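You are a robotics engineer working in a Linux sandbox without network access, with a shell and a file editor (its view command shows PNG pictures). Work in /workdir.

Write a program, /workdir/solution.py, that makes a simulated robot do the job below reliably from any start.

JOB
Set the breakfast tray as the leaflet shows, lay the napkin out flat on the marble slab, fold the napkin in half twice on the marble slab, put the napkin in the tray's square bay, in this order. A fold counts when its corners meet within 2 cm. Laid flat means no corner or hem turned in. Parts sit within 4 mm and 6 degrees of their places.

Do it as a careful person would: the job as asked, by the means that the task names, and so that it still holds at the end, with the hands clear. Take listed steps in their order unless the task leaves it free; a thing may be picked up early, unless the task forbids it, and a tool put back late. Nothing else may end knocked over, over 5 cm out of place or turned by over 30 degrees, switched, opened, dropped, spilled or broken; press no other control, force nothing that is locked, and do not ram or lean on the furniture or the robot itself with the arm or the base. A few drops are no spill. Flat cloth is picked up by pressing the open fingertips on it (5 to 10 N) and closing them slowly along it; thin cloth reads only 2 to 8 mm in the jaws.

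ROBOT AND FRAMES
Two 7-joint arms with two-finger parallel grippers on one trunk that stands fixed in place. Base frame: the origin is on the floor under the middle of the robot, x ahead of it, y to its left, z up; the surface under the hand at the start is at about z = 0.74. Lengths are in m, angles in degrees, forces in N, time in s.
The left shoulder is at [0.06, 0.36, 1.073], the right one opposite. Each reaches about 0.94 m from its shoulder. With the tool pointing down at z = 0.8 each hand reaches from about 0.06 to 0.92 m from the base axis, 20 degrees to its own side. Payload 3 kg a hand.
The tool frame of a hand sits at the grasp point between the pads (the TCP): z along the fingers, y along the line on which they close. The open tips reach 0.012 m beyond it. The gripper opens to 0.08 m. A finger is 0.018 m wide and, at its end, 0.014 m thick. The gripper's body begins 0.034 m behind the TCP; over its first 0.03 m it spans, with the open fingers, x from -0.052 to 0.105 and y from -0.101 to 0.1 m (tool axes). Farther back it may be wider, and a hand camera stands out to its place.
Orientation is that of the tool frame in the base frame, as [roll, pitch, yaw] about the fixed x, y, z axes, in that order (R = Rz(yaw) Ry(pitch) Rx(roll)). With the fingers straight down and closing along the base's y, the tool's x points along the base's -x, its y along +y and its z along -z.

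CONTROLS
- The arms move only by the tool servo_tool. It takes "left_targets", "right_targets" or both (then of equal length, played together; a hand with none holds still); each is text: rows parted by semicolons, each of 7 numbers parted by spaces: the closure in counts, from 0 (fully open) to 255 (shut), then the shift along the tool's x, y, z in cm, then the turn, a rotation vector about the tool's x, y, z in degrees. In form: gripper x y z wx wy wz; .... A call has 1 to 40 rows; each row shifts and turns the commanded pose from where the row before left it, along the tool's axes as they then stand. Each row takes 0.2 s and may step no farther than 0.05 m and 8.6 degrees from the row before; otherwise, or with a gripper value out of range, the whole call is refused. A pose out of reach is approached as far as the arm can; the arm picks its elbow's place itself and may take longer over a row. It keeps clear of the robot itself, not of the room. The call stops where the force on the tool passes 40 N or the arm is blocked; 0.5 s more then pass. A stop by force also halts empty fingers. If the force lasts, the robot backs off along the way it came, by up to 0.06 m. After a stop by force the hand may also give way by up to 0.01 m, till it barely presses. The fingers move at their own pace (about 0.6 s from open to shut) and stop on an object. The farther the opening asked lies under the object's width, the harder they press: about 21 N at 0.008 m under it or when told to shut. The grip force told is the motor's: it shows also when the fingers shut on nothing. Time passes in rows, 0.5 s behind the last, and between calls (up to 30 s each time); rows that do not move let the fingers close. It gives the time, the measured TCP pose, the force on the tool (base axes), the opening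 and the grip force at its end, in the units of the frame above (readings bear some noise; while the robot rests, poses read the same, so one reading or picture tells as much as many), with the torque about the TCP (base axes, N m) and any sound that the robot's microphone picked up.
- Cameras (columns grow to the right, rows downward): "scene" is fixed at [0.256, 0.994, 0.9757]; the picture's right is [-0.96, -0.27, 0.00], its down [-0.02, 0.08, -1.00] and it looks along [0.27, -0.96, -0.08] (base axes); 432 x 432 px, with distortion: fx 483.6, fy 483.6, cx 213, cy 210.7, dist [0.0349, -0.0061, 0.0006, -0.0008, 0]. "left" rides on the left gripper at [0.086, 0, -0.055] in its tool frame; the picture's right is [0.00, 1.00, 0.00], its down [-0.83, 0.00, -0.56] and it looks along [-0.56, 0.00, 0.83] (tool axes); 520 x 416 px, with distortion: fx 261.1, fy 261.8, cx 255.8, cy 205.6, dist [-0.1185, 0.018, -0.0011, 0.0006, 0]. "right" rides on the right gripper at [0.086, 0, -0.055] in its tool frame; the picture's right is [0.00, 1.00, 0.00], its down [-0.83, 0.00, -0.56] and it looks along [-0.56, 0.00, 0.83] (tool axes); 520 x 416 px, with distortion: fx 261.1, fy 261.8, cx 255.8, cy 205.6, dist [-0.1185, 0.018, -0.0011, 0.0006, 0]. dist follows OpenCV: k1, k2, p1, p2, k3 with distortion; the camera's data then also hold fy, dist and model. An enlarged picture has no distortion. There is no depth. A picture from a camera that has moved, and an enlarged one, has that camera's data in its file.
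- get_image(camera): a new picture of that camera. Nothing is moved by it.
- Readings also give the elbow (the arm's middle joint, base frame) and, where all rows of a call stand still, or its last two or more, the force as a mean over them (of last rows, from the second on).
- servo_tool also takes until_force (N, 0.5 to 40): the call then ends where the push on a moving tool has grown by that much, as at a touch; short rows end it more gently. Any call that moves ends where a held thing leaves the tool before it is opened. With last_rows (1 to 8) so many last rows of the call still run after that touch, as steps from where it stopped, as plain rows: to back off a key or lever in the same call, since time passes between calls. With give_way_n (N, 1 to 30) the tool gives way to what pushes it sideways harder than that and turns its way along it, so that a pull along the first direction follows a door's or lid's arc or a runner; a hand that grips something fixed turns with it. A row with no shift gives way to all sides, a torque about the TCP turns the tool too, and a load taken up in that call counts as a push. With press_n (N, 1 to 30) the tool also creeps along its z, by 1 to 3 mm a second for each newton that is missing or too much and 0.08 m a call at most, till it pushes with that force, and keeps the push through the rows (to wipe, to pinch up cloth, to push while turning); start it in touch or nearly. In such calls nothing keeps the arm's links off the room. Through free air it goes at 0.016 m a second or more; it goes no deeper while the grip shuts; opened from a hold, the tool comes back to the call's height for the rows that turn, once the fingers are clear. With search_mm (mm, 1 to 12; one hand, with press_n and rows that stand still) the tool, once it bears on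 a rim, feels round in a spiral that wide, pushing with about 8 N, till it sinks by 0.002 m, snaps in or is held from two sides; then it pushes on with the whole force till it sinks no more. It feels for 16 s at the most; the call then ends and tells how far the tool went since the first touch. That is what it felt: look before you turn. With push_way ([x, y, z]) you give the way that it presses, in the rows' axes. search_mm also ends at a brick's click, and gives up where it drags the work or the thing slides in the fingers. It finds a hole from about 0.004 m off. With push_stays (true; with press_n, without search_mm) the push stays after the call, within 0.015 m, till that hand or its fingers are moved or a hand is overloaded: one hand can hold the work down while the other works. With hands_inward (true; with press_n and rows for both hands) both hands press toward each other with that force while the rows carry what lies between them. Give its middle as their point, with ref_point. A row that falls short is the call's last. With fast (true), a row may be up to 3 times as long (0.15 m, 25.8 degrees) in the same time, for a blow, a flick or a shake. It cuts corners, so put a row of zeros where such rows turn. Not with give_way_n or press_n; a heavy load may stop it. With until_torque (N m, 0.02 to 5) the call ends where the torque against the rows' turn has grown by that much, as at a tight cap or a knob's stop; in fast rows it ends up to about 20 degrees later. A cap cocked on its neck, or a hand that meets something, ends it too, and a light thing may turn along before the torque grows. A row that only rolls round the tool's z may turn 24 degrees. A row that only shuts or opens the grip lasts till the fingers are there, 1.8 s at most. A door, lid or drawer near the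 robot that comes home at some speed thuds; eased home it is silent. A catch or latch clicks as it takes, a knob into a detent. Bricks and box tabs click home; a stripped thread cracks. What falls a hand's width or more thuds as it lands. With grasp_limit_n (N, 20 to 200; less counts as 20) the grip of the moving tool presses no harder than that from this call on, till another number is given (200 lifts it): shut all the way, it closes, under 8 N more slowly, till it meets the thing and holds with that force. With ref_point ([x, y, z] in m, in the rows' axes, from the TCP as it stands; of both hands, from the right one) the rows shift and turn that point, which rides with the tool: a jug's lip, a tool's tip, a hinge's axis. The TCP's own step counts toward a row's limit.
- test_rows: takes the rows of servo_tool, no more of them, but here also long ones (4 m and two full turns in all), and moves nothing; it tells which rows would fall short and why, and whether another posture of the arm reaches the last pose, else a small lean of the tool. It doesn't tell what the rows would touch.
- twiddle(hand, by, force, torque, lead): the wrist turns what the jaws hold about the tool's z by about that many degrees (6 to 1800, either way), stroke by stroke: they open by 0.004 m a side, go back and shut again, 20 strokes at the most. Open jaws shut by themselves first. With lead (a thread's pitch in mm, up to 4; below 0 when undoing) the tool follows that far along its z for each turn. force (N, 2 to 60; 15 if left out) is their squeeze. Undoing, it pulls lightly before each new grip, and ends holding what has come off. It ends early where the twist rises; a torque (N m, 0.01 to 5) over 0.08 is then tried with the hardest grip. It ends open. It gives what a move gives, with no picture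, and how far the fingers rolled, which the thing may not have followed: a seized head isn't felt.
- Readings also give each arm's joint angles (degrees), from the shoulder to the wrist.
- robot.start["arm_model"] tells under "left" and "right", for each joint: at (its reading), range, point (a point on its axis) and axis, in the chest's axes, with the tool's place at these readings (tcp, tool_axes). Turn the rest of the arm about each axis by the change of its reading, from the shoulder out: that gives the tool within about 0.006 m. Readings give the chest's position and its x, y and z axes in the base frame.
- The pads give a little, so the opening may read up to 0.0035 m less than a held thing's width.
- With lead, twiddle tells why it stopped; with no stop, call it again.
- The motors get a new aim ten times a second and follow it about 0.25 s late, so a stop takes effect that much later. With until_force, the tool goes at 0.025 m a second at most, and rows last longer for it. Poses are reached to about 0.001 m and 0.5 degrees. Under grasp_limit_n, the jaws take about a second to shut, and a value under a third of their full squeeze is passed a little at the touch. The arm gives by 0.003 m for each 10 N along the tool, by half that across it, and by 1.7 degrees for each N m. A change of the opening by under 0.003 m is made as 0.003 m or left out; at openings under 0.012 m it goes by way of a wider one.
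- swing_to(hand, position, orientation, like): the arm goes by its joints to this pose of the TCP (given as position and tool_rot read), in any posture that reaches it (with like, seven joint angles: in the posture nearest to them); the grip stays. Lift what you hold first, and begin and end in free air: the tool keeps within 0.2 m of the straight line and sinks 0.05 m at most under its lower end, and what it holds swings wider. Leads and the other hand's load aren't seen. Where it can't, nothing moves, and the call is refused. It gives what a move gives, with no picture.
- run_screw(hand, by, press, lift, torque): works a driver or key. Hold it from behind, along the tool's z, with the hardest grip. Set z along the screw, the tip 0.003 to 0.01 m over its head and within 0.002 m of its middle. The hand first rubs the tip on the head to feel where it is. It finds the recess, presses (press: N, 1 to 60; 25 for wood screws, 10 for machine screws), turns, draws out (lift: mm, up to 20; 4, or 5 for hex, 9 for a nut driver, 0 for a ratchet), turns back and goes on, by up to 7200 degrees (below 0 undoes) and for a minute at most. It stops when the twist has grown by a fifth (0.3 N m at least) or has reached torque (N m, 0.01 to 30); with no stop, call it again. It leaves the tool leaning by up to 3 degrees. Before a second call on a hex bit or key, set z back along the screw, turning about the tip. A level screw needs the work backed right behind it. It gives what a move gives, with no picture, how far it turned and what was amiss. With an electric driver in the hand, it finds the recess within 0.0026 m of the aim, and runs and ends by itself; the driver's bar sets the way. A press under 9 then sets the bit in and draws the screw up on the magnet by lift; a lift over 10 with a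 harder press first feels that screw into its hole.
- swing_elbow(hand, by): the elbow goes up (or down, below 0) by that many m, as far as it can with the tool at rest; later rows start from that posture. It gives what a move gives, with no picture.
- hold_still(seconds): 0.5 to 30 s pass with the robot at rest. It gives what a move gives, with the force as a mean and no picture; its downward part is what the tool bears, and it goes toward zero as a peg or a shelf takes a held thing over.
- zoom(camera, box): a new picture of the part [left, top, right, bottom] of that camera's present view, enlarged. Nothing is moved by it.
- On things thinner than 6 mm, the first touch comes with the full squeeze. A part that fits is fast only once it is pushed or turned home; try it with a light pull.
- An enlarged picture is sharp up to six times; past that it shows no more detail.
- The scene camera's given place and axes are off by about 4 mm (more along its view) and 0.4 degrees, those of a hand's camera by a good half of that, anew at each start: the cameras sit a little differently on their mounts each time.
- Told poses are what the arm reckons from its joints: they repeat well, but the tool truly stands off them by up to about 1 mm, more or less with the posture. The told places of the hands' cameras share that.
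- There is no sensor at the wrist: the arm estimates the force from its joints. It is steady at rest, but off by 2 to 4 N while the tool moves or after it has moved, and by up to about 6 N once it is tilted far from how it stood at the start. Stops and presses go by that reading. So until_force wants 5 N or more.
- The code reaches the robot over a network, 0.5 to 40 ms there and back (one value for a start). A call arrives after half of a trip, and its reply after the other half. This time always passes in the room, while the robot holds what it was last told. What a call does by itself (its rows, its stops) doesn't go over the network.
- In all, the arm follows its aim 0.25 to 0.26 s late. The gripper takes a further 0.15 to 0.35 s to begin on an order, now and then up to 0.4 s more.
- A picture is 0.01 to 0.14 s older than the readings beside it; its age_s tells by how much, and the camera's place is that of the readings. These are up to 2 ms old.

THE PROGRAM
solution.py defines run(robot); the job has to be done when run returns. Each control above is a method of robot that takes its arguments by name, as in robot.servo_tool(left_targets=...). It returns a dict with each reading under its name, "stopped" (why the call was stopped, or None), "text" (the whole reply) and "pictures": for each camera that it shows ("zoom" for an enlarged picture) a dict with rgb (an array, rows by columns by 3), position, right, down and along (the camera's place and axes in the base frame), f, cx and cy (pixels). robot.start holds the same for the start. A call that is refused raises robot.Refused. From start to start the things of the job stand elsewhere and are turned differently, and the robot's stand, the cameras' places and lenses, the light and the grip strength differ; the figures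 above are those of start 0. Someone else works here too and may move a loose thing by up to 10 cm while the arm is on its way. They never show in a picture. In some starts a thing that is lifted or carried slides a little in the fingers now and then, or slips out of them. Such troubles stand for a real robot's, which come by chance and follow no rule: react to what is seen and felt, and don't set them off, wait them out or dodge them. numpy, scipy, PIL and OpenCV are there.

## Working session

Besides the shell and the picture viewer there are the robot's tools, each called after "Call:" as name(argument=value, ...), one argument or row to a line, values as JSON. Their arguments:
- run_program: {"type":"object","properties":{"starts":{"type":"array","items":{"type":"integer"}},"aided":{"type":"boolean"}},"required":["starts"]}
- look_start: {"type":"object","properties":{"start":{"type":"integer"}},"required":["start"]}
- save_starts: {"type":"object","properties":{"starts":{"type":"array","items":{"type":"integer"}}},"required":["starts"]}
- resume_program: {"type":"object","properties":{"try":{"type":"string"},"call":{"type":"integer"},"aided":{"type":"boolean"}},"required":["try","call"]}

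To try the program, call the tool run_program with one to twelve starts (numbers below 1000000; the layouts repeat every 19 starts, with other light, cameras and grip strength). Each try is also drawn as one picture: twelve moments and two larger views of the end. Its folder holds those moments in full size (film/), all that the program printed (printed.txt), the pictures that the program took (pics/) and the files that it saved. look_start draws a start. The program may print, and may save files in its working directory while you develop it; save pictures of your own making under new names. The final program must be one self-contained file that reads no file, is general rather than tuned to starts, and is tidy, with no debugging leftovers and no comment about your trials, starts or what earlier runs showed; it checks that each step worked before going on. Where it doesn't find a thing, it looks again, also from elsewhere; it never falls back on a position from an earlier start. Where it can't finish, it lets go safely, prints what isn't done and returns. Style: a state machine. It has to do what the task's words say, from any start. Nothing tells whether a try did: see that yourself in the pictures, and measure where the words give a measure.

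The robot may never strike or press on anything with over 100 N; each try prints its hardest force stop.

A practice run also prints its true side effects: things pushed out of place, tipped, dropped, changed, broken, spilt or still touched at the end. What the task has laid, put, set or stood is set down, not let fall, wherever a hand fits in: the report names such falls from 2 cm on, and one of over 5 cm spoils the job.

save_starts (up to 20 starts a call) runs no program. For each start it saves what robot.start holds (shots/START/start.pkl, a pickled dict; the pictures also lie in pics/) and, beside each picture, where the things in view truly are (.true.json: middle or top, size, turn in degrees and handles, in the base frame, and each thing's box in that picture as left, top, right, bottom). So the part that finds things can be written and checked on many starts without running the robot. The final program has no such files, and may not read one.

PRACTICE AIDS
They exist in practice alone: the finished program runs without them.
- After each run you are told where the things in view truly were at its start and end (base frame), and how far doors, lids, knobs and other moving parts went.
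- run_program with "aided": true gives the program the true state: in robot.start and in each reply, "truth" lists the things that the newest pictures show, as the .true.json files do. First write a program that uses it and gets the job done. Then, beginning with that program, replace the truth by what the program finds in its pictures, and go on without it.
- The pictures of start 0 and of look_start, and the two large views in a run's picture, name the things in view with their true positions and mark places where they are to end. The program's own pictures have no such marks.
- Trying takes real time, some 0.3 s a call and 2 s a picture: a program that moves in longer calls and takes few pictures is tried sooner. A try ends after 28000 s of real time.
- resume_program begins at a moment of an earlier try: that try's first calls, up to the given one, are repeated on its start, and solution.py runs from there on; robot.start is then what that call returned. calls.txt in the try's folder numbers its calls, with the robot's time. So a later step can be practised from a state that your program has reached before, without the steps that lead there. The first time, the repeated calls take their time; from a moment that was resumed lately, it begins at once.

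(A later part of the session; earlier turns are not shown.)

```bash
cd /workdir; cat src/55_fallen.py src/60_cloth.py
```

```text
# ---------------------------------------------------------------- standing up what has fallen over

FLANK_GRIP = {"egg cup": 0.039, "egg": 0.032, "honey pot": 0.035, "beaker": 0.05, "butter pot": 0.022,
              "salt shaker": 0.042, "pepper shaker": 0.042}


class Righter:
    """Stands a fallen part up: the hand takes it leaning one way and sets it down leaning the other.

    Where there is no room or reach for that, the part is first laid down at a better place.
    """

    def __init__(self, setter):
        self.setter, self.cell, self.arms, self.room = setter, setter.cell, setter.arms, setter.room

    def hands_for(self, place):
        return sorted(HANDS, key=lambda hand: abs(norm(place[:2] - SHOULDER[hand]) - 0.45))

    def inspect(self, name):
        """Finds from close views of all its sides whether the part stands, or how it lies."""
        setter = self.setter
        foot, axis = self.room.parts[name]
        middle, views = foot + axis * SHAPES[name].height / 2, []
        hand = self.hands_for(middle)[0]
        easy = bearing(middle[:2] - SHOULDER[hand]) - 45 * SIDE[hand]
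        self.room.chart()
        for yaw in sorted(easy + wrap(bearing(axis) + np.arange(0, 360, 90) - easy)):
            view = self.cell.view(hand, middle, 0.22, yaw, 35)
            views += [view] if view else []
        n = next(COUNT); [keep(f"ly{n}_{name}_{i}", view) for i, view in enumerate(views)]  #dev
        places = setter.places(name)
        places = places[np.argsort(norm(places[:, :2] - middle[:2]))[:600]]
        foot, axis, score = setter.best_guess(name, views, places)
        truth(self.arms.robot, name)  #dev
        if score < 0.38:
            setter.not_at[name].append(middle)
            raise Trouble(f"the {name} is not where it seemed to be")
        if axis[2] < 0.8:
            foot, axis = FALLEN[name].right_way_round(views, foot, axis)
            axis[2] = max(axis[2], -0.05)
        self.room.parts[name] = (foot, axis / norm(axis))

    def worth(self, hand, p, skin):
        """How much room and ease the hand has at this pose, or None where it has none."""
        off_trunk = norm(p[:2] - 0.3 * axes(p)[:2, 2])
        strain = max(arm_strain(hand, p), (0.36 - off_trunk) / 0.14)
        clearance = self.room.clearance(p, skin) if wrist_allows(hand, p) and strain < 1 else 0
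        return np.log(clearance / 0.022) / 2 - 1.2 * strain if clearance else None

    def ranked(self, hand, poses, opening):
        skin = hand_points(opening)
        rated = [(self.worth(hand, p, skin), p) for p in poses]
        return [p for _, p in sorted((item for item in rated if item[0] is not None), key=lambda item: -item[0])]

    @staticmethod
    def flank_pose(name, foot, axis, yaw, pitch):
        p = pose(foot, 0, yaw, pitch)
        p[:3] = foot + axis * FLANK_GRIP[name] - 0.005 * axes(p)[:, 2]
        return p

    def free_spots(self, hand, name):
        """Places on the bare table within easy reach of the hand, those with the most room first."""
        room = self.room
        spots = to_world(room.slab, make_grid((-0.17, -0.18), (0.2, 0.4), 0.04)).reshape(-1, 2)
        free = ndimage.distance_transform_edt(room.relief[0.003] <= TABLE + 0.001)[room.cells(spots)] * room.CELL
        cost = 3 * np.maximum(0.11 - free, 0) + np.abs(norm(spots - SHOULDER[hand]) - 0.52)
        return [lift(spots[i], TABLE) for i in np.argsort(cost) if free[i] > SHAPES[name].radius + 0.02][:14]

    def plans(self, hand, name, foot, axis, upright):
        """The pairs of poses with which the hand can take the part and put it down, upright or lying well."""
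        room, opening = self.room, 2 * SHAPES[name].radius + 0.014
        room.chart(without=[name, "napkin"])
        stances = ((0, 55), (0, 50), (0, 45), (180, -25), (180, -20)) if upright else itertools.product((0, 180), (0, 20, -20, 40))
        takes = self.ranked(hand, [self.flank_pose(name, foot, axis, bearing(axis) + turn + lap, pitch)
                                   for turn, pitch in stances for lap in (0, -360, 360)], opening)
        room.chart(without=[name])
        spots = self.free_spots(hand, name)
        for take in takes:
            grip = self.setter.grip_at(take, foot, axis)
            if upright:
                puts = [self.setter.upright_at(pose(spot, 0, yaw), grip, spot) for spot in spots for yaw in range(-210, 211, 30)]
            else:
                puts = self.good_lies(hand, name, grip, [spot for spot in spots if norm(spot - take[:3]) > 0.05])
            for put in self.ranked(hand, puts, opening)[:4]:
                yield take, put

    def good_lies(self, hand, name, grip, spots):
        """The poses that lay the held part level where the hand will have room to lean over its top."""
        skin, radius, poses = hand_points(2 * SHAPES[name].radius + 0.014), SHAPES[name].radius, []
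        for spot, turn in itertools.product(spots, (150, 120, 90)):
            heading = bearing(spot[:2] - SHOULDER[hand]) - SIDE[hand] * turn
            axis = lift(unit(heading), 0)
            foot = spot + UP * radius - axis * FLANK_GRIP[name]
            if (self.worth(hand, self.flank_pose(name, foot, axis, heading, 55), skin) or -9) > -0.9:
                back = grip[1][0] > 0
                p = pose(spot, 0, heading + 180 * back * SIDE[hand], np.degrees(np.arctan(grip[1][2] / grip[1][0])))
                poses.append(shifted(p, *(foot - p[:3] - axes(p) @ grip[0])))
        return poses

    def plan(self, name):
        foot, axis = self.room.parts[name]
        for upright, hand in itertools.product((True, False), self.hands_for(foot)):
            for take, put in list(itertools.islice(self.plans(hand, name, foot, axis, upright), 16)):
                self.cell.park(OTHER[hand])
                path = [shifted(take, dz=0.1), take, shifted(take, dz=0.06), shifted(put, dz=0.06), put]
                if self.arms.reaches({hand: path}):
                    print("  righting", hand, upright, take, put)  #dev
                    return hand, take, put, upright
        raise Trouble(f"no hand can get at the fallen {name}")

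    def right(self, name):
        """Stands the part up, or lays it where that can be done."""
        arms, setter = self.arms, self.setter
        self.inspect(name)
        if self.room.parts[name][1][2] > 0.8:
            return setter.trust(name)
        hand, take, put, upright = self.plan(name)
        self.room.chart()
        arms.set_opening(hand, 2 * SHAPES[name].radius + 0.014)
        if not self.cell.travel(hand, shifted(take, dz=SHAPES[name].radius + 0.03)):
            raise Trouble(f"the {hand} hand has no way to the {name}")
        if arms.move(hand, take, step=0.006, settle=1, until_force=8) and arms.aim[hand][2] > take[2] + 0.005:
            raise Trouble(f"the fingers met something on their way down to the {name}")
        keep(f"flank{next(COUNT)}_{name}", arms.look(hand))  #dev
        grip = setter.close_on(hand, name, *self.room.parts[name])
        if upright:
            setter.put_on_table(hand, name, grip, put, lift(put[:3] + axes(put) @ grip[0], TABLE))
            setter.doubted.discard(name)
            setter.mishaps[name] = 1
        else:
            setter.put_down(hand, name, grip, put)
        truth(arms.robot, name)  #dev
# ---------------------------------------------------------------- finding the napkin

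NAPKIN = 0.32
CHECK, BAND, FIRST_BAND = 0.0333, 0.0148, 0.002
CLOTH = TABLE + 0.002
DEEP_SHADE = 1.25
KINDS = ((0, 0), (1, 0), (1, 1), (0, 1))

Corner = collections.namedtuple("Corner", "frame kind score")
Sheet = collections.namedtuple("Sheet", "frame size fill points rim", defaults=(1, None, None))
End = collections.namedtuple("End", "frame width points dyes")


def gingham(points, kind, blur=0.003):
    """How deeply the napkin is dyed at points given from one of its corners; the kind tells which corner it is."""
    along = np.where(kind, NAPKIN - points, points)
    band = np.clip((BAND / 2 - np.abs(wrap(along - FIRST_BAND, CHECK))) / blur + 0.5, 0, 1)
    inside = np.clip((NAPKIN / 2 - np.abs(along - NAPKIN / 2)) / blur + 0.5, 0, 1)
    return np.float32(band.mean(-1) * inside.prod(-1))


def dye_at(view, points, z=CLOTH):
    """What a view shows at these points: 0 for cream or no cloth, 0.5 for pink, 1 for red; and which are in sight."""
    tones, seen = view.tones_at(lift(points, z))
    return np.float32(np.interp(redness(tones), (0.05, 0.13, 0.35, 0.65), (0, 0.5, 0.5, 1))), seen


def corner_weight(points):
    """How much each point about a corner counts: the cloth by its tip, and more so the bare ground beside it."""
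    beyond, within = norm(np.minimum(points, 0)), norm(np.maximum(points, 0))
    ground = (beyond > 0.003) & (beyond < 0.019) & (within < 0.05)
    return np.float32(np.where(ground, 4.0, (beyond <= 0.003) & (within < 0.062)))


def fit_patch(view, points, dyes, weights, frame, shift, turn, z=CLOTH):
    """The frame near the given one at which the view shows these dyes best, and how well, up to 1."""
    step, swivel = min(0.003, shift / 2), np.degrees(1.3 / norm(points).max())
    frames = frames_around(frame, (shift, shift, turn), (step, step, swivel * step))
    while True:
        forward, left = (unit(frames[:, None, 2] + angle) for angle in (0, 90))
        shown, seen = dye_at(view, frames[:, None, :2] + points[:, :1] * forward + points[:, 1:] * left, z)
        misfit = np.where(seen, (np.minimum(shown, dyes.max()) - dyes) ** 2, 0.04)
        scores = 1 - misfit @ weights / weights.sum() / 0.07
        frame = frames[scores.argmax()]
        if step < 0.0006:
            return frame, scores.max()
        step /= 2.5
        steps = np.array([step, step, swivel * step])
        frames = frames_around(frame, 2 * steps, steps)


def fit_corner(view, corner, shift=0.004, turn=8):
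    """The corner where the view shows it. One of no kind is just a square end of cloth, of any number of layers."""
    points = make_grid((-0.018, -0.018), (0.068, 0.068), 0.003).reshape(-1, 2)
    points = points[corner_weight(points) > 0]
    weights = corner_weight(points)
    if corner.kind:
        dyes = gingham(points, corner.kind)
    else:
        dyes = np.float32(0.5 * np.clip(points / 0.003 + 0.5, 0, 1).prod(-1))
        weights = np.where(weights > 1, weights, 0.5)
    frame, score = fit_patch(view, points, dyes, weights, corner.frame, shift, turn)
    return Corner(frame, corner.kind, score)


def tip_cut(view, corner):
    """How much of a corner's hems does not show, as where its tip is tucked under."""
    points = make_grid((0.001, 0.001), (0.05, 0.05), 0.001).reshape(-1, 2)
    points, cuts = points[points.sum(-1) < 0.05], np.arange(0, 0.045, 0.001)
    shown = np.minimum(dye_at(view, to_world(corner.frame, points))[0], 0.5)
    dyes = np.minimum(gingham(points, corner.kind), 0.5) * np.clip((points.sum(-1) - cuts[:, None]) / 0.004 + 0.5, 0, 1)
    return cuts[np.argmin(((shown - dyes) ** 2).sum(-1) + 20 * cuts)] - 0.004 * all(corner.kind)


def fit_checks(view, corner, low, high, shift, turn, z):
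    """The corner as told by the checks on that part of its own layer, which holds also where its tip is bent or other layers show."""
    points = make_grid(low, high, 0.004).reshape(-1, 2)
    frame, score = fit_patch(view, points, gingham(points, corner.kind, 0.004), np.ones(len(points)), corner.frame, shift, turn, z)
    return Corner(frame, corner.kind, score)


def layer_shift(view, corner):
    """How far the top layer's corner lies within the outline of a folded napkin, told by the place of its checks.

    Endless where the checks do not run on evenly from there, as where a flap lies on them.
    """
    outline = fit_corner(view, corner._replace(kind=None), 0.012, 6).frame
    tip, face = (make_grid((0.004, 0.004), (side, side), side / 25).reshape(-1, 2) for side in (0.075, 0.135))
    guess = np.append(to_world(outline, (0.0105, 0.0105)), outline[2])
    frame, _ = fit_patch(view, tip, gingham(tip, corner.kind), np.ones(len(tip)), guess, 0.0155, 8, CLOTH + 0.004)
    _, evenness = fit_patch(view, face, gingham(face, corner.kind, 0.005), np.ones(len(face)), frame, 0.004, 4, CLOTH + 0.004)
    print("  even", round(evenness, 2))  #dev
    return to_frame(outline, frame[:2]).max() if evenness > 0.45 else np.inf


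def sheet_corner(sheet, far, hand):
    """The corner of a sheet's rectangle at its far or near end, on that hand's side."""
    signs = np.array([1 if far else -1, SIDE[hand]])
    return Corner(np.append(to_world(sheet.frame, signs * sheet.size / 2), sheet.frame[2] + bearing(-signs) - 45), None, 0)


def find_sheet(view, grid, heading):
    """The ground that the napkin covers, with the rectangle round it, turned nearest to that heading; or None."""
    step = norm(grid[1, 0] - grid[0, 0])
    shown, seen = dye_at(view, grid)
    dyed, light = (shown > 0.25) & seen, view.tones_at(lift(grid, CLOTH))[0][..., 2]
    if dyed.any():
        dyed &= light > np.median(light[dyed]) - DEEP_SHADE
    dyed = cv2.morphologyEx(np.uint8(dyed), cv2.MORPH_OPEN, np.ones((3, 3)))
    reach = round(0.02 / step)
    disc = cv2.getStructuringElement(cv2.MORPH_ELLIPSE, (2 * reach + 1,) * 2)
    labels, count = ndimage.label(cv2.morphologyEx(np.pad(dyed, reach + 1), cv2.MORPH_CLOSE, disc))
    if not count:
        return None
    covered = ndimage.binary_fill_holes(labels == 1 + np.bincount(labels.ravel())[1:].argmax())
    covered = covered[reach + 1:-reach - 1, reach + 1:-reach - 1]
    points = grid[covered]
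    if len(points) * step ** 2 < 0.004:
        return None
    rim = max(cv2.findContours(np.uint8(covered), cv2.RETR_EXTERNAL, cv2.CHAIN_APPROX_NONE)[0], key=len)[::6, 0]
    middle, _, angle = cv2.minAreaRect(np.float32(points))
    frame = np.array([*middle, heading + wrap(angle - heading, 90)])
    size = np.ptp(to_frame(frame, points), axis=0)
    return Sheet(frame, size, len(points) * step ** 2 / np.prod(size + step / 2), points, grid[rim[:, 1], rim[:, 0]])


def end_between(view, left, right, z):
    """The end of the napkin between two places, with the checks behind it, by which it is known again."""
    frame, width = np.append((left + right) / 2, bearing(left - right) - 90), norm(left - right)
    points = make_grid((0.035, -width / 2 - 0.012), (0.115, width / 2 + 0.012), 0.005).reshape(-1, 2)
    return End(frame, width, points, dye_at(view, to_world(frame, points), z)[0])


def follow_end(view, end, z):
    """That end where the view shows it, near where it should be; or None."""
    frame, score = fit_patch(view, end.points, end.dyes, np.ones(len(end.points)), end.frame, 0.012, 5, z)
    print("  follow", (frame - end.frame) * [1000, 1000, 1], round(score, 2))  #dev
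    return end._replace(frame=frame) if score > 0.7 else None


def find_corners(view, low, high):
    """The corners of the napkin that lie open on bare ground within these bounds, the plainest first."""
    grid, around = make_grid(low - 0.072, high + 0.072, 0.002), make_grid((-0.072, -0.072), (0.072, 0.072), 0.002)
    shown, seen = dye_at(view, grid)
    plan = np.float32(np.where(seen, shown, 0.2))
    choices = [(heading, kind) for heading in np.arange(0, 360, 7.5) for kind in KINDS]
    misfits = []
    for heading, kind in choices:
        points = to_frame(np.array([0, 0, heading]), around)
        weights = corner_weight(points)
        misfits.append(cv2.matchTemplate(plan, gingham(points, kind, 0.005), cv2.TM_SQDIFF,
                                         mask=np.sqrt(weights / weights.sum())))
    least, choice = np.min(misfits, 0), np.argmin(misfits, 0)
    corners = []
    for i, j in np.argwhere((least == ndimage.minimum_filter(least, 21)) & (least < 0.04)):
        heading, kind = choices[choice[i, j]]
        corners.append(fit_corner(view, Corner(np.append(grid[i + 36, j + 36], heading), kind, 0)))
    return sorted(corners, key=lambda corner: -corner.score)


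def find_grips(view, sheet):
    """The places to take the napkin by: its open corners, and places on its rim, scored by how like a corner they are."""
    corners = find_corners(view, sheet.points.min(0) - 0.02, sheet.points.max(0) + 0.02)
    grips = [corner for corner in corners if corner.score > 0.9]
    around = [sheet.points[norm(sheet.points - place) < 0.045] for place in sheet.rim]
    usual = np.percentile([len(points) for points in around], 70)
    for place, points in zip(sheet.rim, around):
        likeness = max([0.5] + [c.score - norm(c.frame[:2] - place) for c in corners if norm(c.frame[:2] - place) < 0.03])
        if all(norm(grip.frame[:2] - place) > 0.04 for grip in grips if grip.kind):
            inward = bearing(points.mean(0) - place)
            grips.append(Corner(np.append(place - 0.005 * unit(inward), inward - 45), None,
                                likeness - 0.75 * max(len(points) / usual - 0.6, 0)))
    return sorted(grips, key=lambda grip: -grip.score)
```

```bash
cd /workdir; sed -n 1,400p src/70_napkin.py
```

```text
# ---------------------------------------------------------------- handling the napkin

TOUCH = TABLE + TIP
HOVER = TABLE + 0.09
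JAWS = 0.04
PINCH_WAYS = ((0.01, 0.01, 45), (0.012, 0.007, 0), (0.007, 0.012, 90))
TABLE_EDGE = -0.225
OVERHANG = 0.017
SCOOP_LEAN, CARRY_LEAN = -30, -10
NEAR_HANGS = ((-0.28, 12), (-0.26, 12), (-0.24, 0))
READY_X, READY_Z = 0.39, 0.13
WELL_OUT, FULLY_OUT = 0.8, 0.875
TWO_LAYERS = 0.00205
LAYER_SHIFT = {1: 0.0125, 2: 0.0185}
FOLDED_SIZE = NAPKIN * np.array([[1, 1], [1, 0.5], [0.5, 0.5]])


def pinch_pose(frame, way, yaw, pitch=0.0, lean=(0.0, 0.0)):
    """The pose, near that yaw, that closes on a corner. The way gives the place from its tip and the inward line."""
    return pose(to_world(frame, way[:2]), TOUCH, yaw + wrap(frame[2] + way[2] + 90 - yaw, 180), pitch, lean)


def adjacent(a, b):
    return sum(a.kind) % 2 != sum(b.kind) % 2


def hanging_yaw(hand, pair):
    """The yaw at which to take that hand's corner for the jaws to come square to the hem as it hangs between the hands."""
    frame = pair[hand].frame
    x, y = to_frame(frame, pair[OTHER[hand]].frame[:2])
    hem, turn = (frame[2], 45) if x > y else (frame[2] + 90, -45)
    return -90 * SIDE[hand] - turn - wrap(-90 * SIDE[hand] - hem)


def side_by_side(frame, z, half, lean=0.0):
    """The poses of both hands on either side of a frame, closing along it and leaning ahead.

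    Close hands lean apart. A hand far out leans inward, so that its wrist stays bent.
    """
    poses = {}
    for hand, s in SIDE.items():
        place = to_world(frame, (0, s * half))
        outward = 6 if 0 < half < 0.1 else -120 * max(s * place[1] - 0.13, 0)
        poses[hand] = pose(place, TABLE + z, frame[2] - 90 * s, 0, lean * unit(frame[2]) + outward * unit(frame[2] + 90 * s))
    return poses


def ahead(frame, distance):
    return np.append(to_world(frame, (distance, 0)), frame[2])


def paths(*stages):
    return {hand: [stage[hand] for stage in stages] for hand in stages[0]}


class NapkinHandler:
    """Spreads, folds and stows the napkin.

    A pinch off the flat leaves a crease, so it is used only to open the heap. For all else an end is slid out
    over the table's edge, where a finger gets under it.
    """

    # The ways of getting under an end: the hands' lean, and how deep and how far out their lower fingers dip.
    SCOOPS = ((SCOOP_LEAN, 0.031, 0.028), (SCOOP_LEAN, 0.028, 0.019), (-25, 0.027, 0.019), (-25, 0.022, 0.019),
              (-20, 0.021, 0.019))
    # The stages of a fold: how far the hands are short of the far end, how high, and how they lean.
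    FOLD_OVER = ((0.14, 0.135, CARRY_LEAN), (0.085, 0.085, CARRY_LEAN))
    FOLD_DOWN = ((0.043, 0.05, 10), (0.015, 0.025, 20))
    FOLD_AGAIN = ((0.1, 0.08, CARRY_LEAN), (0.085, 0.125, CARRY_LEAN))

    def __init__(self, cell):
        self.cell, self.arms, self.room = cell, cell.arms, cell.room
        self.view = self.sheet = self.end = None
        self.heading = self.expected_y = 0.0
        self.folds = None
        self.kinds = {}
        self.missed = []
        self.regripping = False

    @property
    def line(self):
        """How far left of the slab's middle the napkin is worked on, so that both arms are at ease."""
        return np.clip(-self.room.slab[1], 0.015, 0.045)

    @property
    def top(self):
        return CLOTH + 0.003 * (self.folds or 0)

    @property
    def brink(self):
        """Where an end has to lie for the fingers to get under it. Of two loose layers, the lower one may be shorter."""
        return TABLE_EDGE - OVERHANG - (0.006 if self.regripping else 0.002) * (self.folds == 1)

    def place(self, x, y):
        """A frame on the slab that faces away from the robot."""
        return np.append(self.room.on_slab(x, y), self.room.slab[2])

    # looking

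    def overview(self, hand, x=0.0, y=0.0):
        """An enlarged picture of the slab, or of a place beside it, from above."""
        room = self.room
        self.arms.set_opening(hand, OPEN)
        for attempt, (distance, slant) in enumerate(((0.47, 24), (0.47, 24), (0.47, 31), (0.44, 38))):
            if attempt == 1:
                self.cell.park(hand)
            if self.cell.travel(hand, viewpoint(room.on_slab(x + 0.09, y), distance, 0, slant)):
                if self.arms.twist(hand) > 45:
                    self.arms.swing(hand, self.arms.aim[hand])
                return self.arms.zoom(hand, lift(to_world(room.slab, rectangle((x - 0.03, y), (0.44, 0.54))), TABLE))
        raise Trouble("there is no view of the slab")

    def ground(self):
        """The part of the table on which the napkin may lie."""
        return to_world(self.room.slab, make_grid((TABLE_EDGE + 0.003, -0.5), (self.leaflet_foot() + 0.03, 0.34), 0.0015))

    def survey(self):
        """Finds the napkin as it lies now, following it where it runs out of the picture."""
        room, y, elsewhere = self.room, self.expected_y, [0.0, -0.27, 0.25]
        for _ in range(6):
            hand = "left" if y > 0.05 and room.on_slab(0, y)[1] > 0.1 else "right"
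            self.cell.park(OTHER[hand])
            self.view = self.overview(hand, y=y)
            self.sheet = find_sheet(self.view, self.ground(), self.heading)
            note(self.view, (), "survey")  #dev
            print("  sheet", self.sheet and (to_frame(room.slab, self.sheet.frame), self.sheet.size, round(self.sheet.fill, 3)))  #dev
            if self.sheet:
                across = to_frame(room.slab, self.sheet.points)[:, 1]
                if np.abs(across - y).max() < 0.26:
                    self.heading = self.sheet.frame[2]
                    return
                y = (across.min() + across.max()) / 2
            else:
                elsewhere = [other for other in elsewhere if other != y]
                if not elsewhere:
                    break
                y = elsewhere[0]
        raise Trouble("the napkin is nowhere to be seen")

    def leaflet_foot(self):
        """How far ahead of the slab's middle the leaflet begins."""
        room = self.room
        return min(to_frame(room.slab, to_world(room.leaflet, [[0, -0.17], [0, 0.17]]))[:, 0])

    def spread_end(self):
        """How far ahead of the slab's middle the hem is drawn by which the napkin is laid flat."""
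        return min(0.12, self.leaflet_foot() - 0.035)

    def far_limit(self):
        """How far ahead of the slab's middle the leaning hands can lay an end down."""
        return min(0.045, self.leaflet_foot() - 0.122)

    def open_corner(self, far, hand):
        """That corner of the napkin's rectangle, told by its checks, and scored also by how much of its tip shows."""
        guess = sheet_corner(self.sheet, far, hand)
        corner = max((fit_corner(self.view, guess._replace(kind=kind), 0.014, 8) for kind in KINDS), key=lambda c: c.score)
        return corner._replace(score=min(corner.score, 1 - tip_cut(self.view, corner) / 0.093))

    def on_slab(self):
        return np.all(np.abs(to_frame(self.room.slab, self.sheet.points)) < SLAB / 2 + 0.008)

    def reaches_edge(self):
        return to_frame(self.room.slab, self.sheet.points)[:, 0].min() < TABLE_EDGE + 0.006

    def has_size(self, folds):
        """Whether the napkin is a smooth rectangle, as large as that many folds leave it."""
        excess = self.sheet.size - FOLDED_SIZE[folds]
        return self.sheet.fill > 0.86 and np.all((excess > -0.016) & (excess < 0.026))

    def is_narrow(self):
        """Whether the napkin lies open but for a strip along one of its sides."""
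        length, width = self.sheet.size
        return self.sheet.fill > 0.86 and length > NAPKIN - 0.004 and 0.25 < width < NAPKIN - 0.003

    def lies_flat(self, least):
        """Whether the napkin shows its whole square, with all four corners turned out. Notes which is which."""
        if not self.has_size(0):
            return False
        corners = {(far, hand): self.open_corner(far, hand) for far in (False, True) for hand in HANDS}
        print("  flat", *["%d%d %.2f %s" % (*c.kind, c.score, c.frame) for c in corners.values()])  #dev
        self.kinds = {hand: corners[False, hand].kind for hand in HANDS}
        return min(corner.score for corner in corners.values()) > least

    def top_corners(self):
        """About where the last fold has laid the corners of the top layer, by the hand that is nearer to each."""
        if self.folds == 1:
            sheet = Sheet(self.sheet.frame + [0, 0, 90], self.sheet.size[::-1])
            return {hand: sheet_corner(sheet, True, hand)._replace(kind=kind[::-1]) for hand, kind in self.kinds.items()}
        along_hem, along_side = self.kinds["left"]
        return {"left": sheet_corner(self.sheet, True, "left")._replace(kind=(along_hem, 1 - along_side))}

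    def corners_meet(self, slack=0.0):
        """Whether the corners that the last fold laid on top have come to lie on those below."""
        tops = self.top_corners().values()
        print("  tips", [round(fit_corner(self.view, top, 0.014, 8).score, 2) for top in tops])  #dev
        if self.folds == 1 and min(fit_corner(self.view, top, 0.014, 8).score for top in tops) < 0.55:
            return False
        shift = max(layer_shift(self.view, top) for top in tops)
        print("  meet", np.round(shift * 1000), np.round(self.sheet.size * 1000))  #dev
        excess = self.sheet.size - 1.025 * FOLDED_SIZE[self.folds]
        return shift < LAYER_SHIFT[self.folds] + slack and excess.max() < 0.0135 + slack

    def find_hem(self):
        """Notes a hem that lies straight and faces the robot, with both corners out. False where there is none."""
        if self.sheet.size.min() < 0.19:
            return False
        corners = find_corners(self.view, self.sheet.points.min(0) - 0.02, self.sheet.points.max(0) + 0.02)
        for left, right in itertools.permutations([corner for corner in corners if corner.score > 0.85], 2):
            across = (left.frame - right.frame)[:2]
            askew = wrap(bearing(across) - 90 - np.array([left.frame[2] + 90, right.frame[2], self.room.slab[2]]))
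            if adjacent(left, right) and abs(norm(across) - NAPKIN) < 0.012 and np.all(np.abs(askew) < (10, 10, 35)):
                self.end = end_between(self.view, left.frame[:2], right.frame[:2], self.top)
                return True
        return False

    def note_near_end(self):
        """Notes the end of the flat or folded napkin that is to be lifted next."""
        if self.folds == 0:
            corners = [self.open_corner(False, hand) for hand in HANDS]
        else:
            corners = [fit_corner(self.view, sheet_corner(self.sheet, False, hand), 0.009, 5) for hand in HANDS]
        note(self.view, corners, "end")  #dev
        places = to_frame(self.sheet.frame, [corner.frame[:2] for corner in corners])
        if self.folds == 1:
            places[:, 0] = 0.002 - NAPKIN / 2
        self.end = end_between(self.view, *to_world(self.sheet.frame, places), self.top)

    def follows_end(self):
        """Finds the noted end again. The length of cloth behind it tells that no check was taken for the next one."""
        self.end = self.end and follow_end(self.view, self.end, self.top)
        if self.end and self.folds is not None:
            length = to_frame(self.end.frame, self.sheet.points)[:, 0].max()
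            if abs(length - 1.01 * FOLDED_SIZE[self.folds][0]) > CHECK / 2:
                self.end = None
        return self.end is not None

    def end_places(self, *insets):
        """Where the noted end lies in the slab's frame, that far in from its left and its right side."""
        return {hand: to_frame(self.room.slab, to_world(self.end.frame, (0, SIDE[hand] * (self.end.width / 2 - inset))))
                for hand, inset in zip(HANDS, insets or (0, 0))}

    def excess_overhang(self):
        """How much farther than the fingers need the two corners of the noted end stick out over the table's edge."""
        print("  end", *self.end_places().values())  #dev
        return np.array([self.brink - place[0] for place in self.end_places().values()])

    def overhangs(self, slack):
        return np.all(np.abs(self.excess_overhang() - 0.001) < 0.0048 + slack)

    def near_bay(self):
        return norm(to_frame(self.room.tray, self.sheet.frame[:2]) - BAY) < 0.08

    def in_bay(self):
        reach = np.abs(to_frame(self.room.tray, self.sheet.points) - BAY).max(-1)
        print("  bay", to_frame(self.room.tray, self.sheet.frame[:2]) - BAY, np.percentile(reach, [99, 99.8, 100]))  #dev
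        return np.percentile(reach, 99.8) < BAY_SIDE / 2

    # the fingers

    def stances(self, hand, corner, yaw):
        """The ways, pitches and poses in which the hand has room to pinch there, with both fingers on the table."""
        for way, turn, pitch in itertools.product(PINCH_WAYS, (0, -180, 180), (0, -15, 15)):
            p = pinch_pose(corner.frame, way, yaw + turn, pitch)
            nearest = to_frame(self.room.slab, p[:2])[0] - JAWS / 2 * abs(unit(p[3])[1])
            if (nearest > TABLE_EDGE + 0.003 and wrist_allows(hand, p) and arm_strain(hand, p) < 1
                    and self.room.clearance(shifted(p, dz=0.01), hand_points(JAWS)) > 0.005):
                yield way, pitch, p

    def hover(self, hand, corner, yaw):
        """Takes the hand over the cloth in the first way that has room. Gives that way and the hand's pitch."""
        self.arms.set_opening(hand, JAWS)
        for way, pitch, p in self.stances(hand, corner, yaw):
            if self.cell.travel(hand, at_height(p, HOVER)) and self.arms.reaches({hand: [p]}):
                return way, pitch
        raise Trouble(f"the {hand} hand cannot get at the napkin")

    def touch(self, hand, p):
        """Lowers the fingertips until they bear on the cloth."""
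        if self.arms.move(hand, shifted(p, dz=0.03), settle=2):
            raise Trouble("something is in the way of the fingers")
        self.arms.move(hand, shifted(p, dz=-0.008), step=0.004, until_force=5)

    def pinch(self, hand, p):
        """Presses the open fingertips on the cloth, closes them along it and lifts it a little."""
        arms = self.arms
        self.touch(hand, p)
        arms.grip([hand], JAWS, JAWS, 0.014, 0, 0, 0, press_n=7)
        arms.aim[hand] = arms.measured(hand)
        print("  PINCH", hand, p, arms.aim[hand][2], arms.opening(hand))  #dev
        arms.move(hand, shifted(p, dz=0.025), step=0.01, settle=1)
        print("    width", arms.opening(hand))  #dev
        return self.holds(hand)

    def holds(self, hand):
        return self.arms.closure[hand] == counts(0) and self.arms.opening(hand) > 0.0001

    def half_span(self):
        return norm((self.arms.aim["left"] - self.arms.aim["right"])[:2]) / 2

    def rise(self, hand):
        """Opens the fingers and takes them off the cloth."""
        arms = self.arms
        arms.set_opening(hand, JAWS)
        arms.move(hand, arms.aim[hand], at_height(arms.aim[hand], max(arms.aim[hand][2], HOVER)), settle=2)

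    def release(self, hand):
        self.arms.grip([hand], JAWS, JAWS)
        self.rise(hand)
        with self.cell.keeping_off(OTHER[hand]):
            self.cell.park(hand)

    def carry(self, waypoints, **options):
        stopped = self.arms.move_both(waypoints, **options)
        print("  carry", *[(self.arms.measured(h)[:4], self.arms.opening(h)) for h in waypoints], stopped or "")  #dev
        if stopped or not all(self.holds(hand) for hand in waypoints):
            raise Trouble(f"the napkin was not carried ({stopped or 'it slipped'})")

    def let_go(self, strokes, opening=0.03):
        """Opens the fingers and strokes the cloth that they held flat, each hand by its own shift."""
        arms = self.arms
        for hand in strokes:
            arms.set_opening(hand, opening)
        arms.move_both({hand: [arms.aim[hand]] for hand in strokes}, settle=3)
        ends = {hand: shifted(arms.aim[hand], *stroke) for hand, stroke in strokes.items()}
        arms.move_both({hand: [end] for hand, end in ends.items()}, step=0.008)
        arms.move_both({hand: [at_height(end, HOVER)] for hand, end in ends.items()}, step=0.02)

    def slide(self, start, goal, floor=TABLE, yaw=0.0):
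        """Presses the open fingers on the napkin at one frame and slides it to the other.

        The cloth lags a little behind the fingers, so they go that much farther, and never by a short way.
        """
        arms, hand = self.arms, "right"
        turn = 1.04 * (goal[2] - start[2])
        direct = norm((goal - start)[:2]) > 0.025 or self.folds != 2 or floor > TABLE
        via = start[:2] if direct else goal[:2] + 0.025 * unit(self.room.slab[2])
        beyond = goal[:2] + 0.003 * unit(bearing(goal[:2] - via))
        first = pose(start, floor + TIP, yaw - turn / 2)
        arms.set_opening(hand, 0.07)
        if not self.cell.travel(hand, at_height(first, HOVER)):
            raise Trouble("the hand cannot get over the napkin")
        self.touch(hand, first)
        z = arms.aim[hand][2]
        stopped = arms.move(hand, pose(via, z, first[3]), pose(beyond, z, yaw + turn / 2), step=0.008, turn=4, press_n=4, settle=1)
        arms.aim[hand] = arms.measured(hand)
        print("  slide", stopped, arms.aim[hand])  #dev
        arms.move(hand, at_height(arms.aim[hand], HOVER), step=0.02)
        self.heading += goal[2] - start[2]

    def slide_to_middle(self):
        """Slides the napkin onto the slab, as near to its middle as the leaflet allows.

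        The fingers take it by the part that goes ahead, for cloth that is pushed buckles.
        """
        sheet = self.sheet
        goal = self.place(min(self.leaflet_foot() - 0.006, 0.14) - sheet.size[0] / 2, self.line)
        lead = unit(bearing(to_frame(sheet.frame, goal[:2]))) * np.maximum(sheet.size / 2 - 0.06, 0)
        self.slide(*(np.append(to_world(frame, lead), frame[2]) for frame in (sheet.frame, goal)))

    def turn_side_near(self):
        """Turns a napkin that has a side hem turned in, so that the other side faces the robot."""
        sheet = self.sheet
        side = max(HANDS, key=lambda hand: sum(self.open_corner(far, hand).score for far in (False, True)))
        half_turn = np.array([0, 0, 45 * SIDE[side]])
        self.drag(sheet.frame - half_turn, self.place(TABLE_EDGE + 0.03 + sheet.size[1] / 2, self.line) + half_turn, 0.13)
        self.heading = self.room.slab[2]

    def drag(self, start, goal, half):
        """Presses the fingers of both hands on the napkin, on either side of one frame, and draws it to the other."""
        arms, turn = self.arms, goal[2] - start[2]
        way = paths(*(side_by_side(frame, TIP + 0.003 * (self.folds or 0), half)
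                      for frame in np.linspace(start, goal, 2 + int(abs(turn) / 15))))
        for hand in ("right", "left"):
            first, *rest = way[hand]
            arms.set_opening(hand, 0.02)
            with self.cell.keeping_off(OTHER[hand]):
                if not self.cell.travel(hand, at_height(first, HOVER)):
                    raise Trouble(f"the {hand} hand cannot get over the napkin")
            self.touch(hand, first)
            lag = 0.0015 * unit(bearing(rest[-1] - first))
            way[hand] = [at_height(shifted(p, *lag), arms.aim[hand][2]) for p in rest]
        stopped = arms.move_both(way, step=0.008, turn=4, press_n=4, settle=1)
        arms.aim = {hand: arms.measured(hand) for hand in HANDS}
        print("  drag", stopped, *[(arms.aim[h] - way[h][-1])[:3] * 1000 for h in HANDS], arms.force("left"), arms.force("right"))  #dev
        arms.move_both({hand: [at_height(arms.aim[hand], HOVER)] for hand in HANDS}, step=0.02)
        self.heading += turn

    def offer(self):
        """Slides the napkin till the noted end sticks out over the table's edge: by its middle where it has to be turned.

        An end that droops cannot be pushed back. So a turn stops short, and what is too far out is first pulled well in.
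        """
        too_far = self.excess_overhang().max() > 0.005
        end, self.end = self.end, None
        goal, half = self.place(self.brink, self.line), max(end.width / 2 - 0.035, 0.065)
        if self.folds == 2 or abs(wrap(goal[2] - end.frame[2])) > 40:
            goal = ahead(goal, 0.007 * (self.folds != 2))
            self.slide(*(ahead(frame, FOLDED_SIZE[self.folds][0] / 2) for frame in (end.frame, goal)))
        else:
            goal, behind = (ahead(goal, 0.025), 0.2) if too_far else (goal, 0.055)
```

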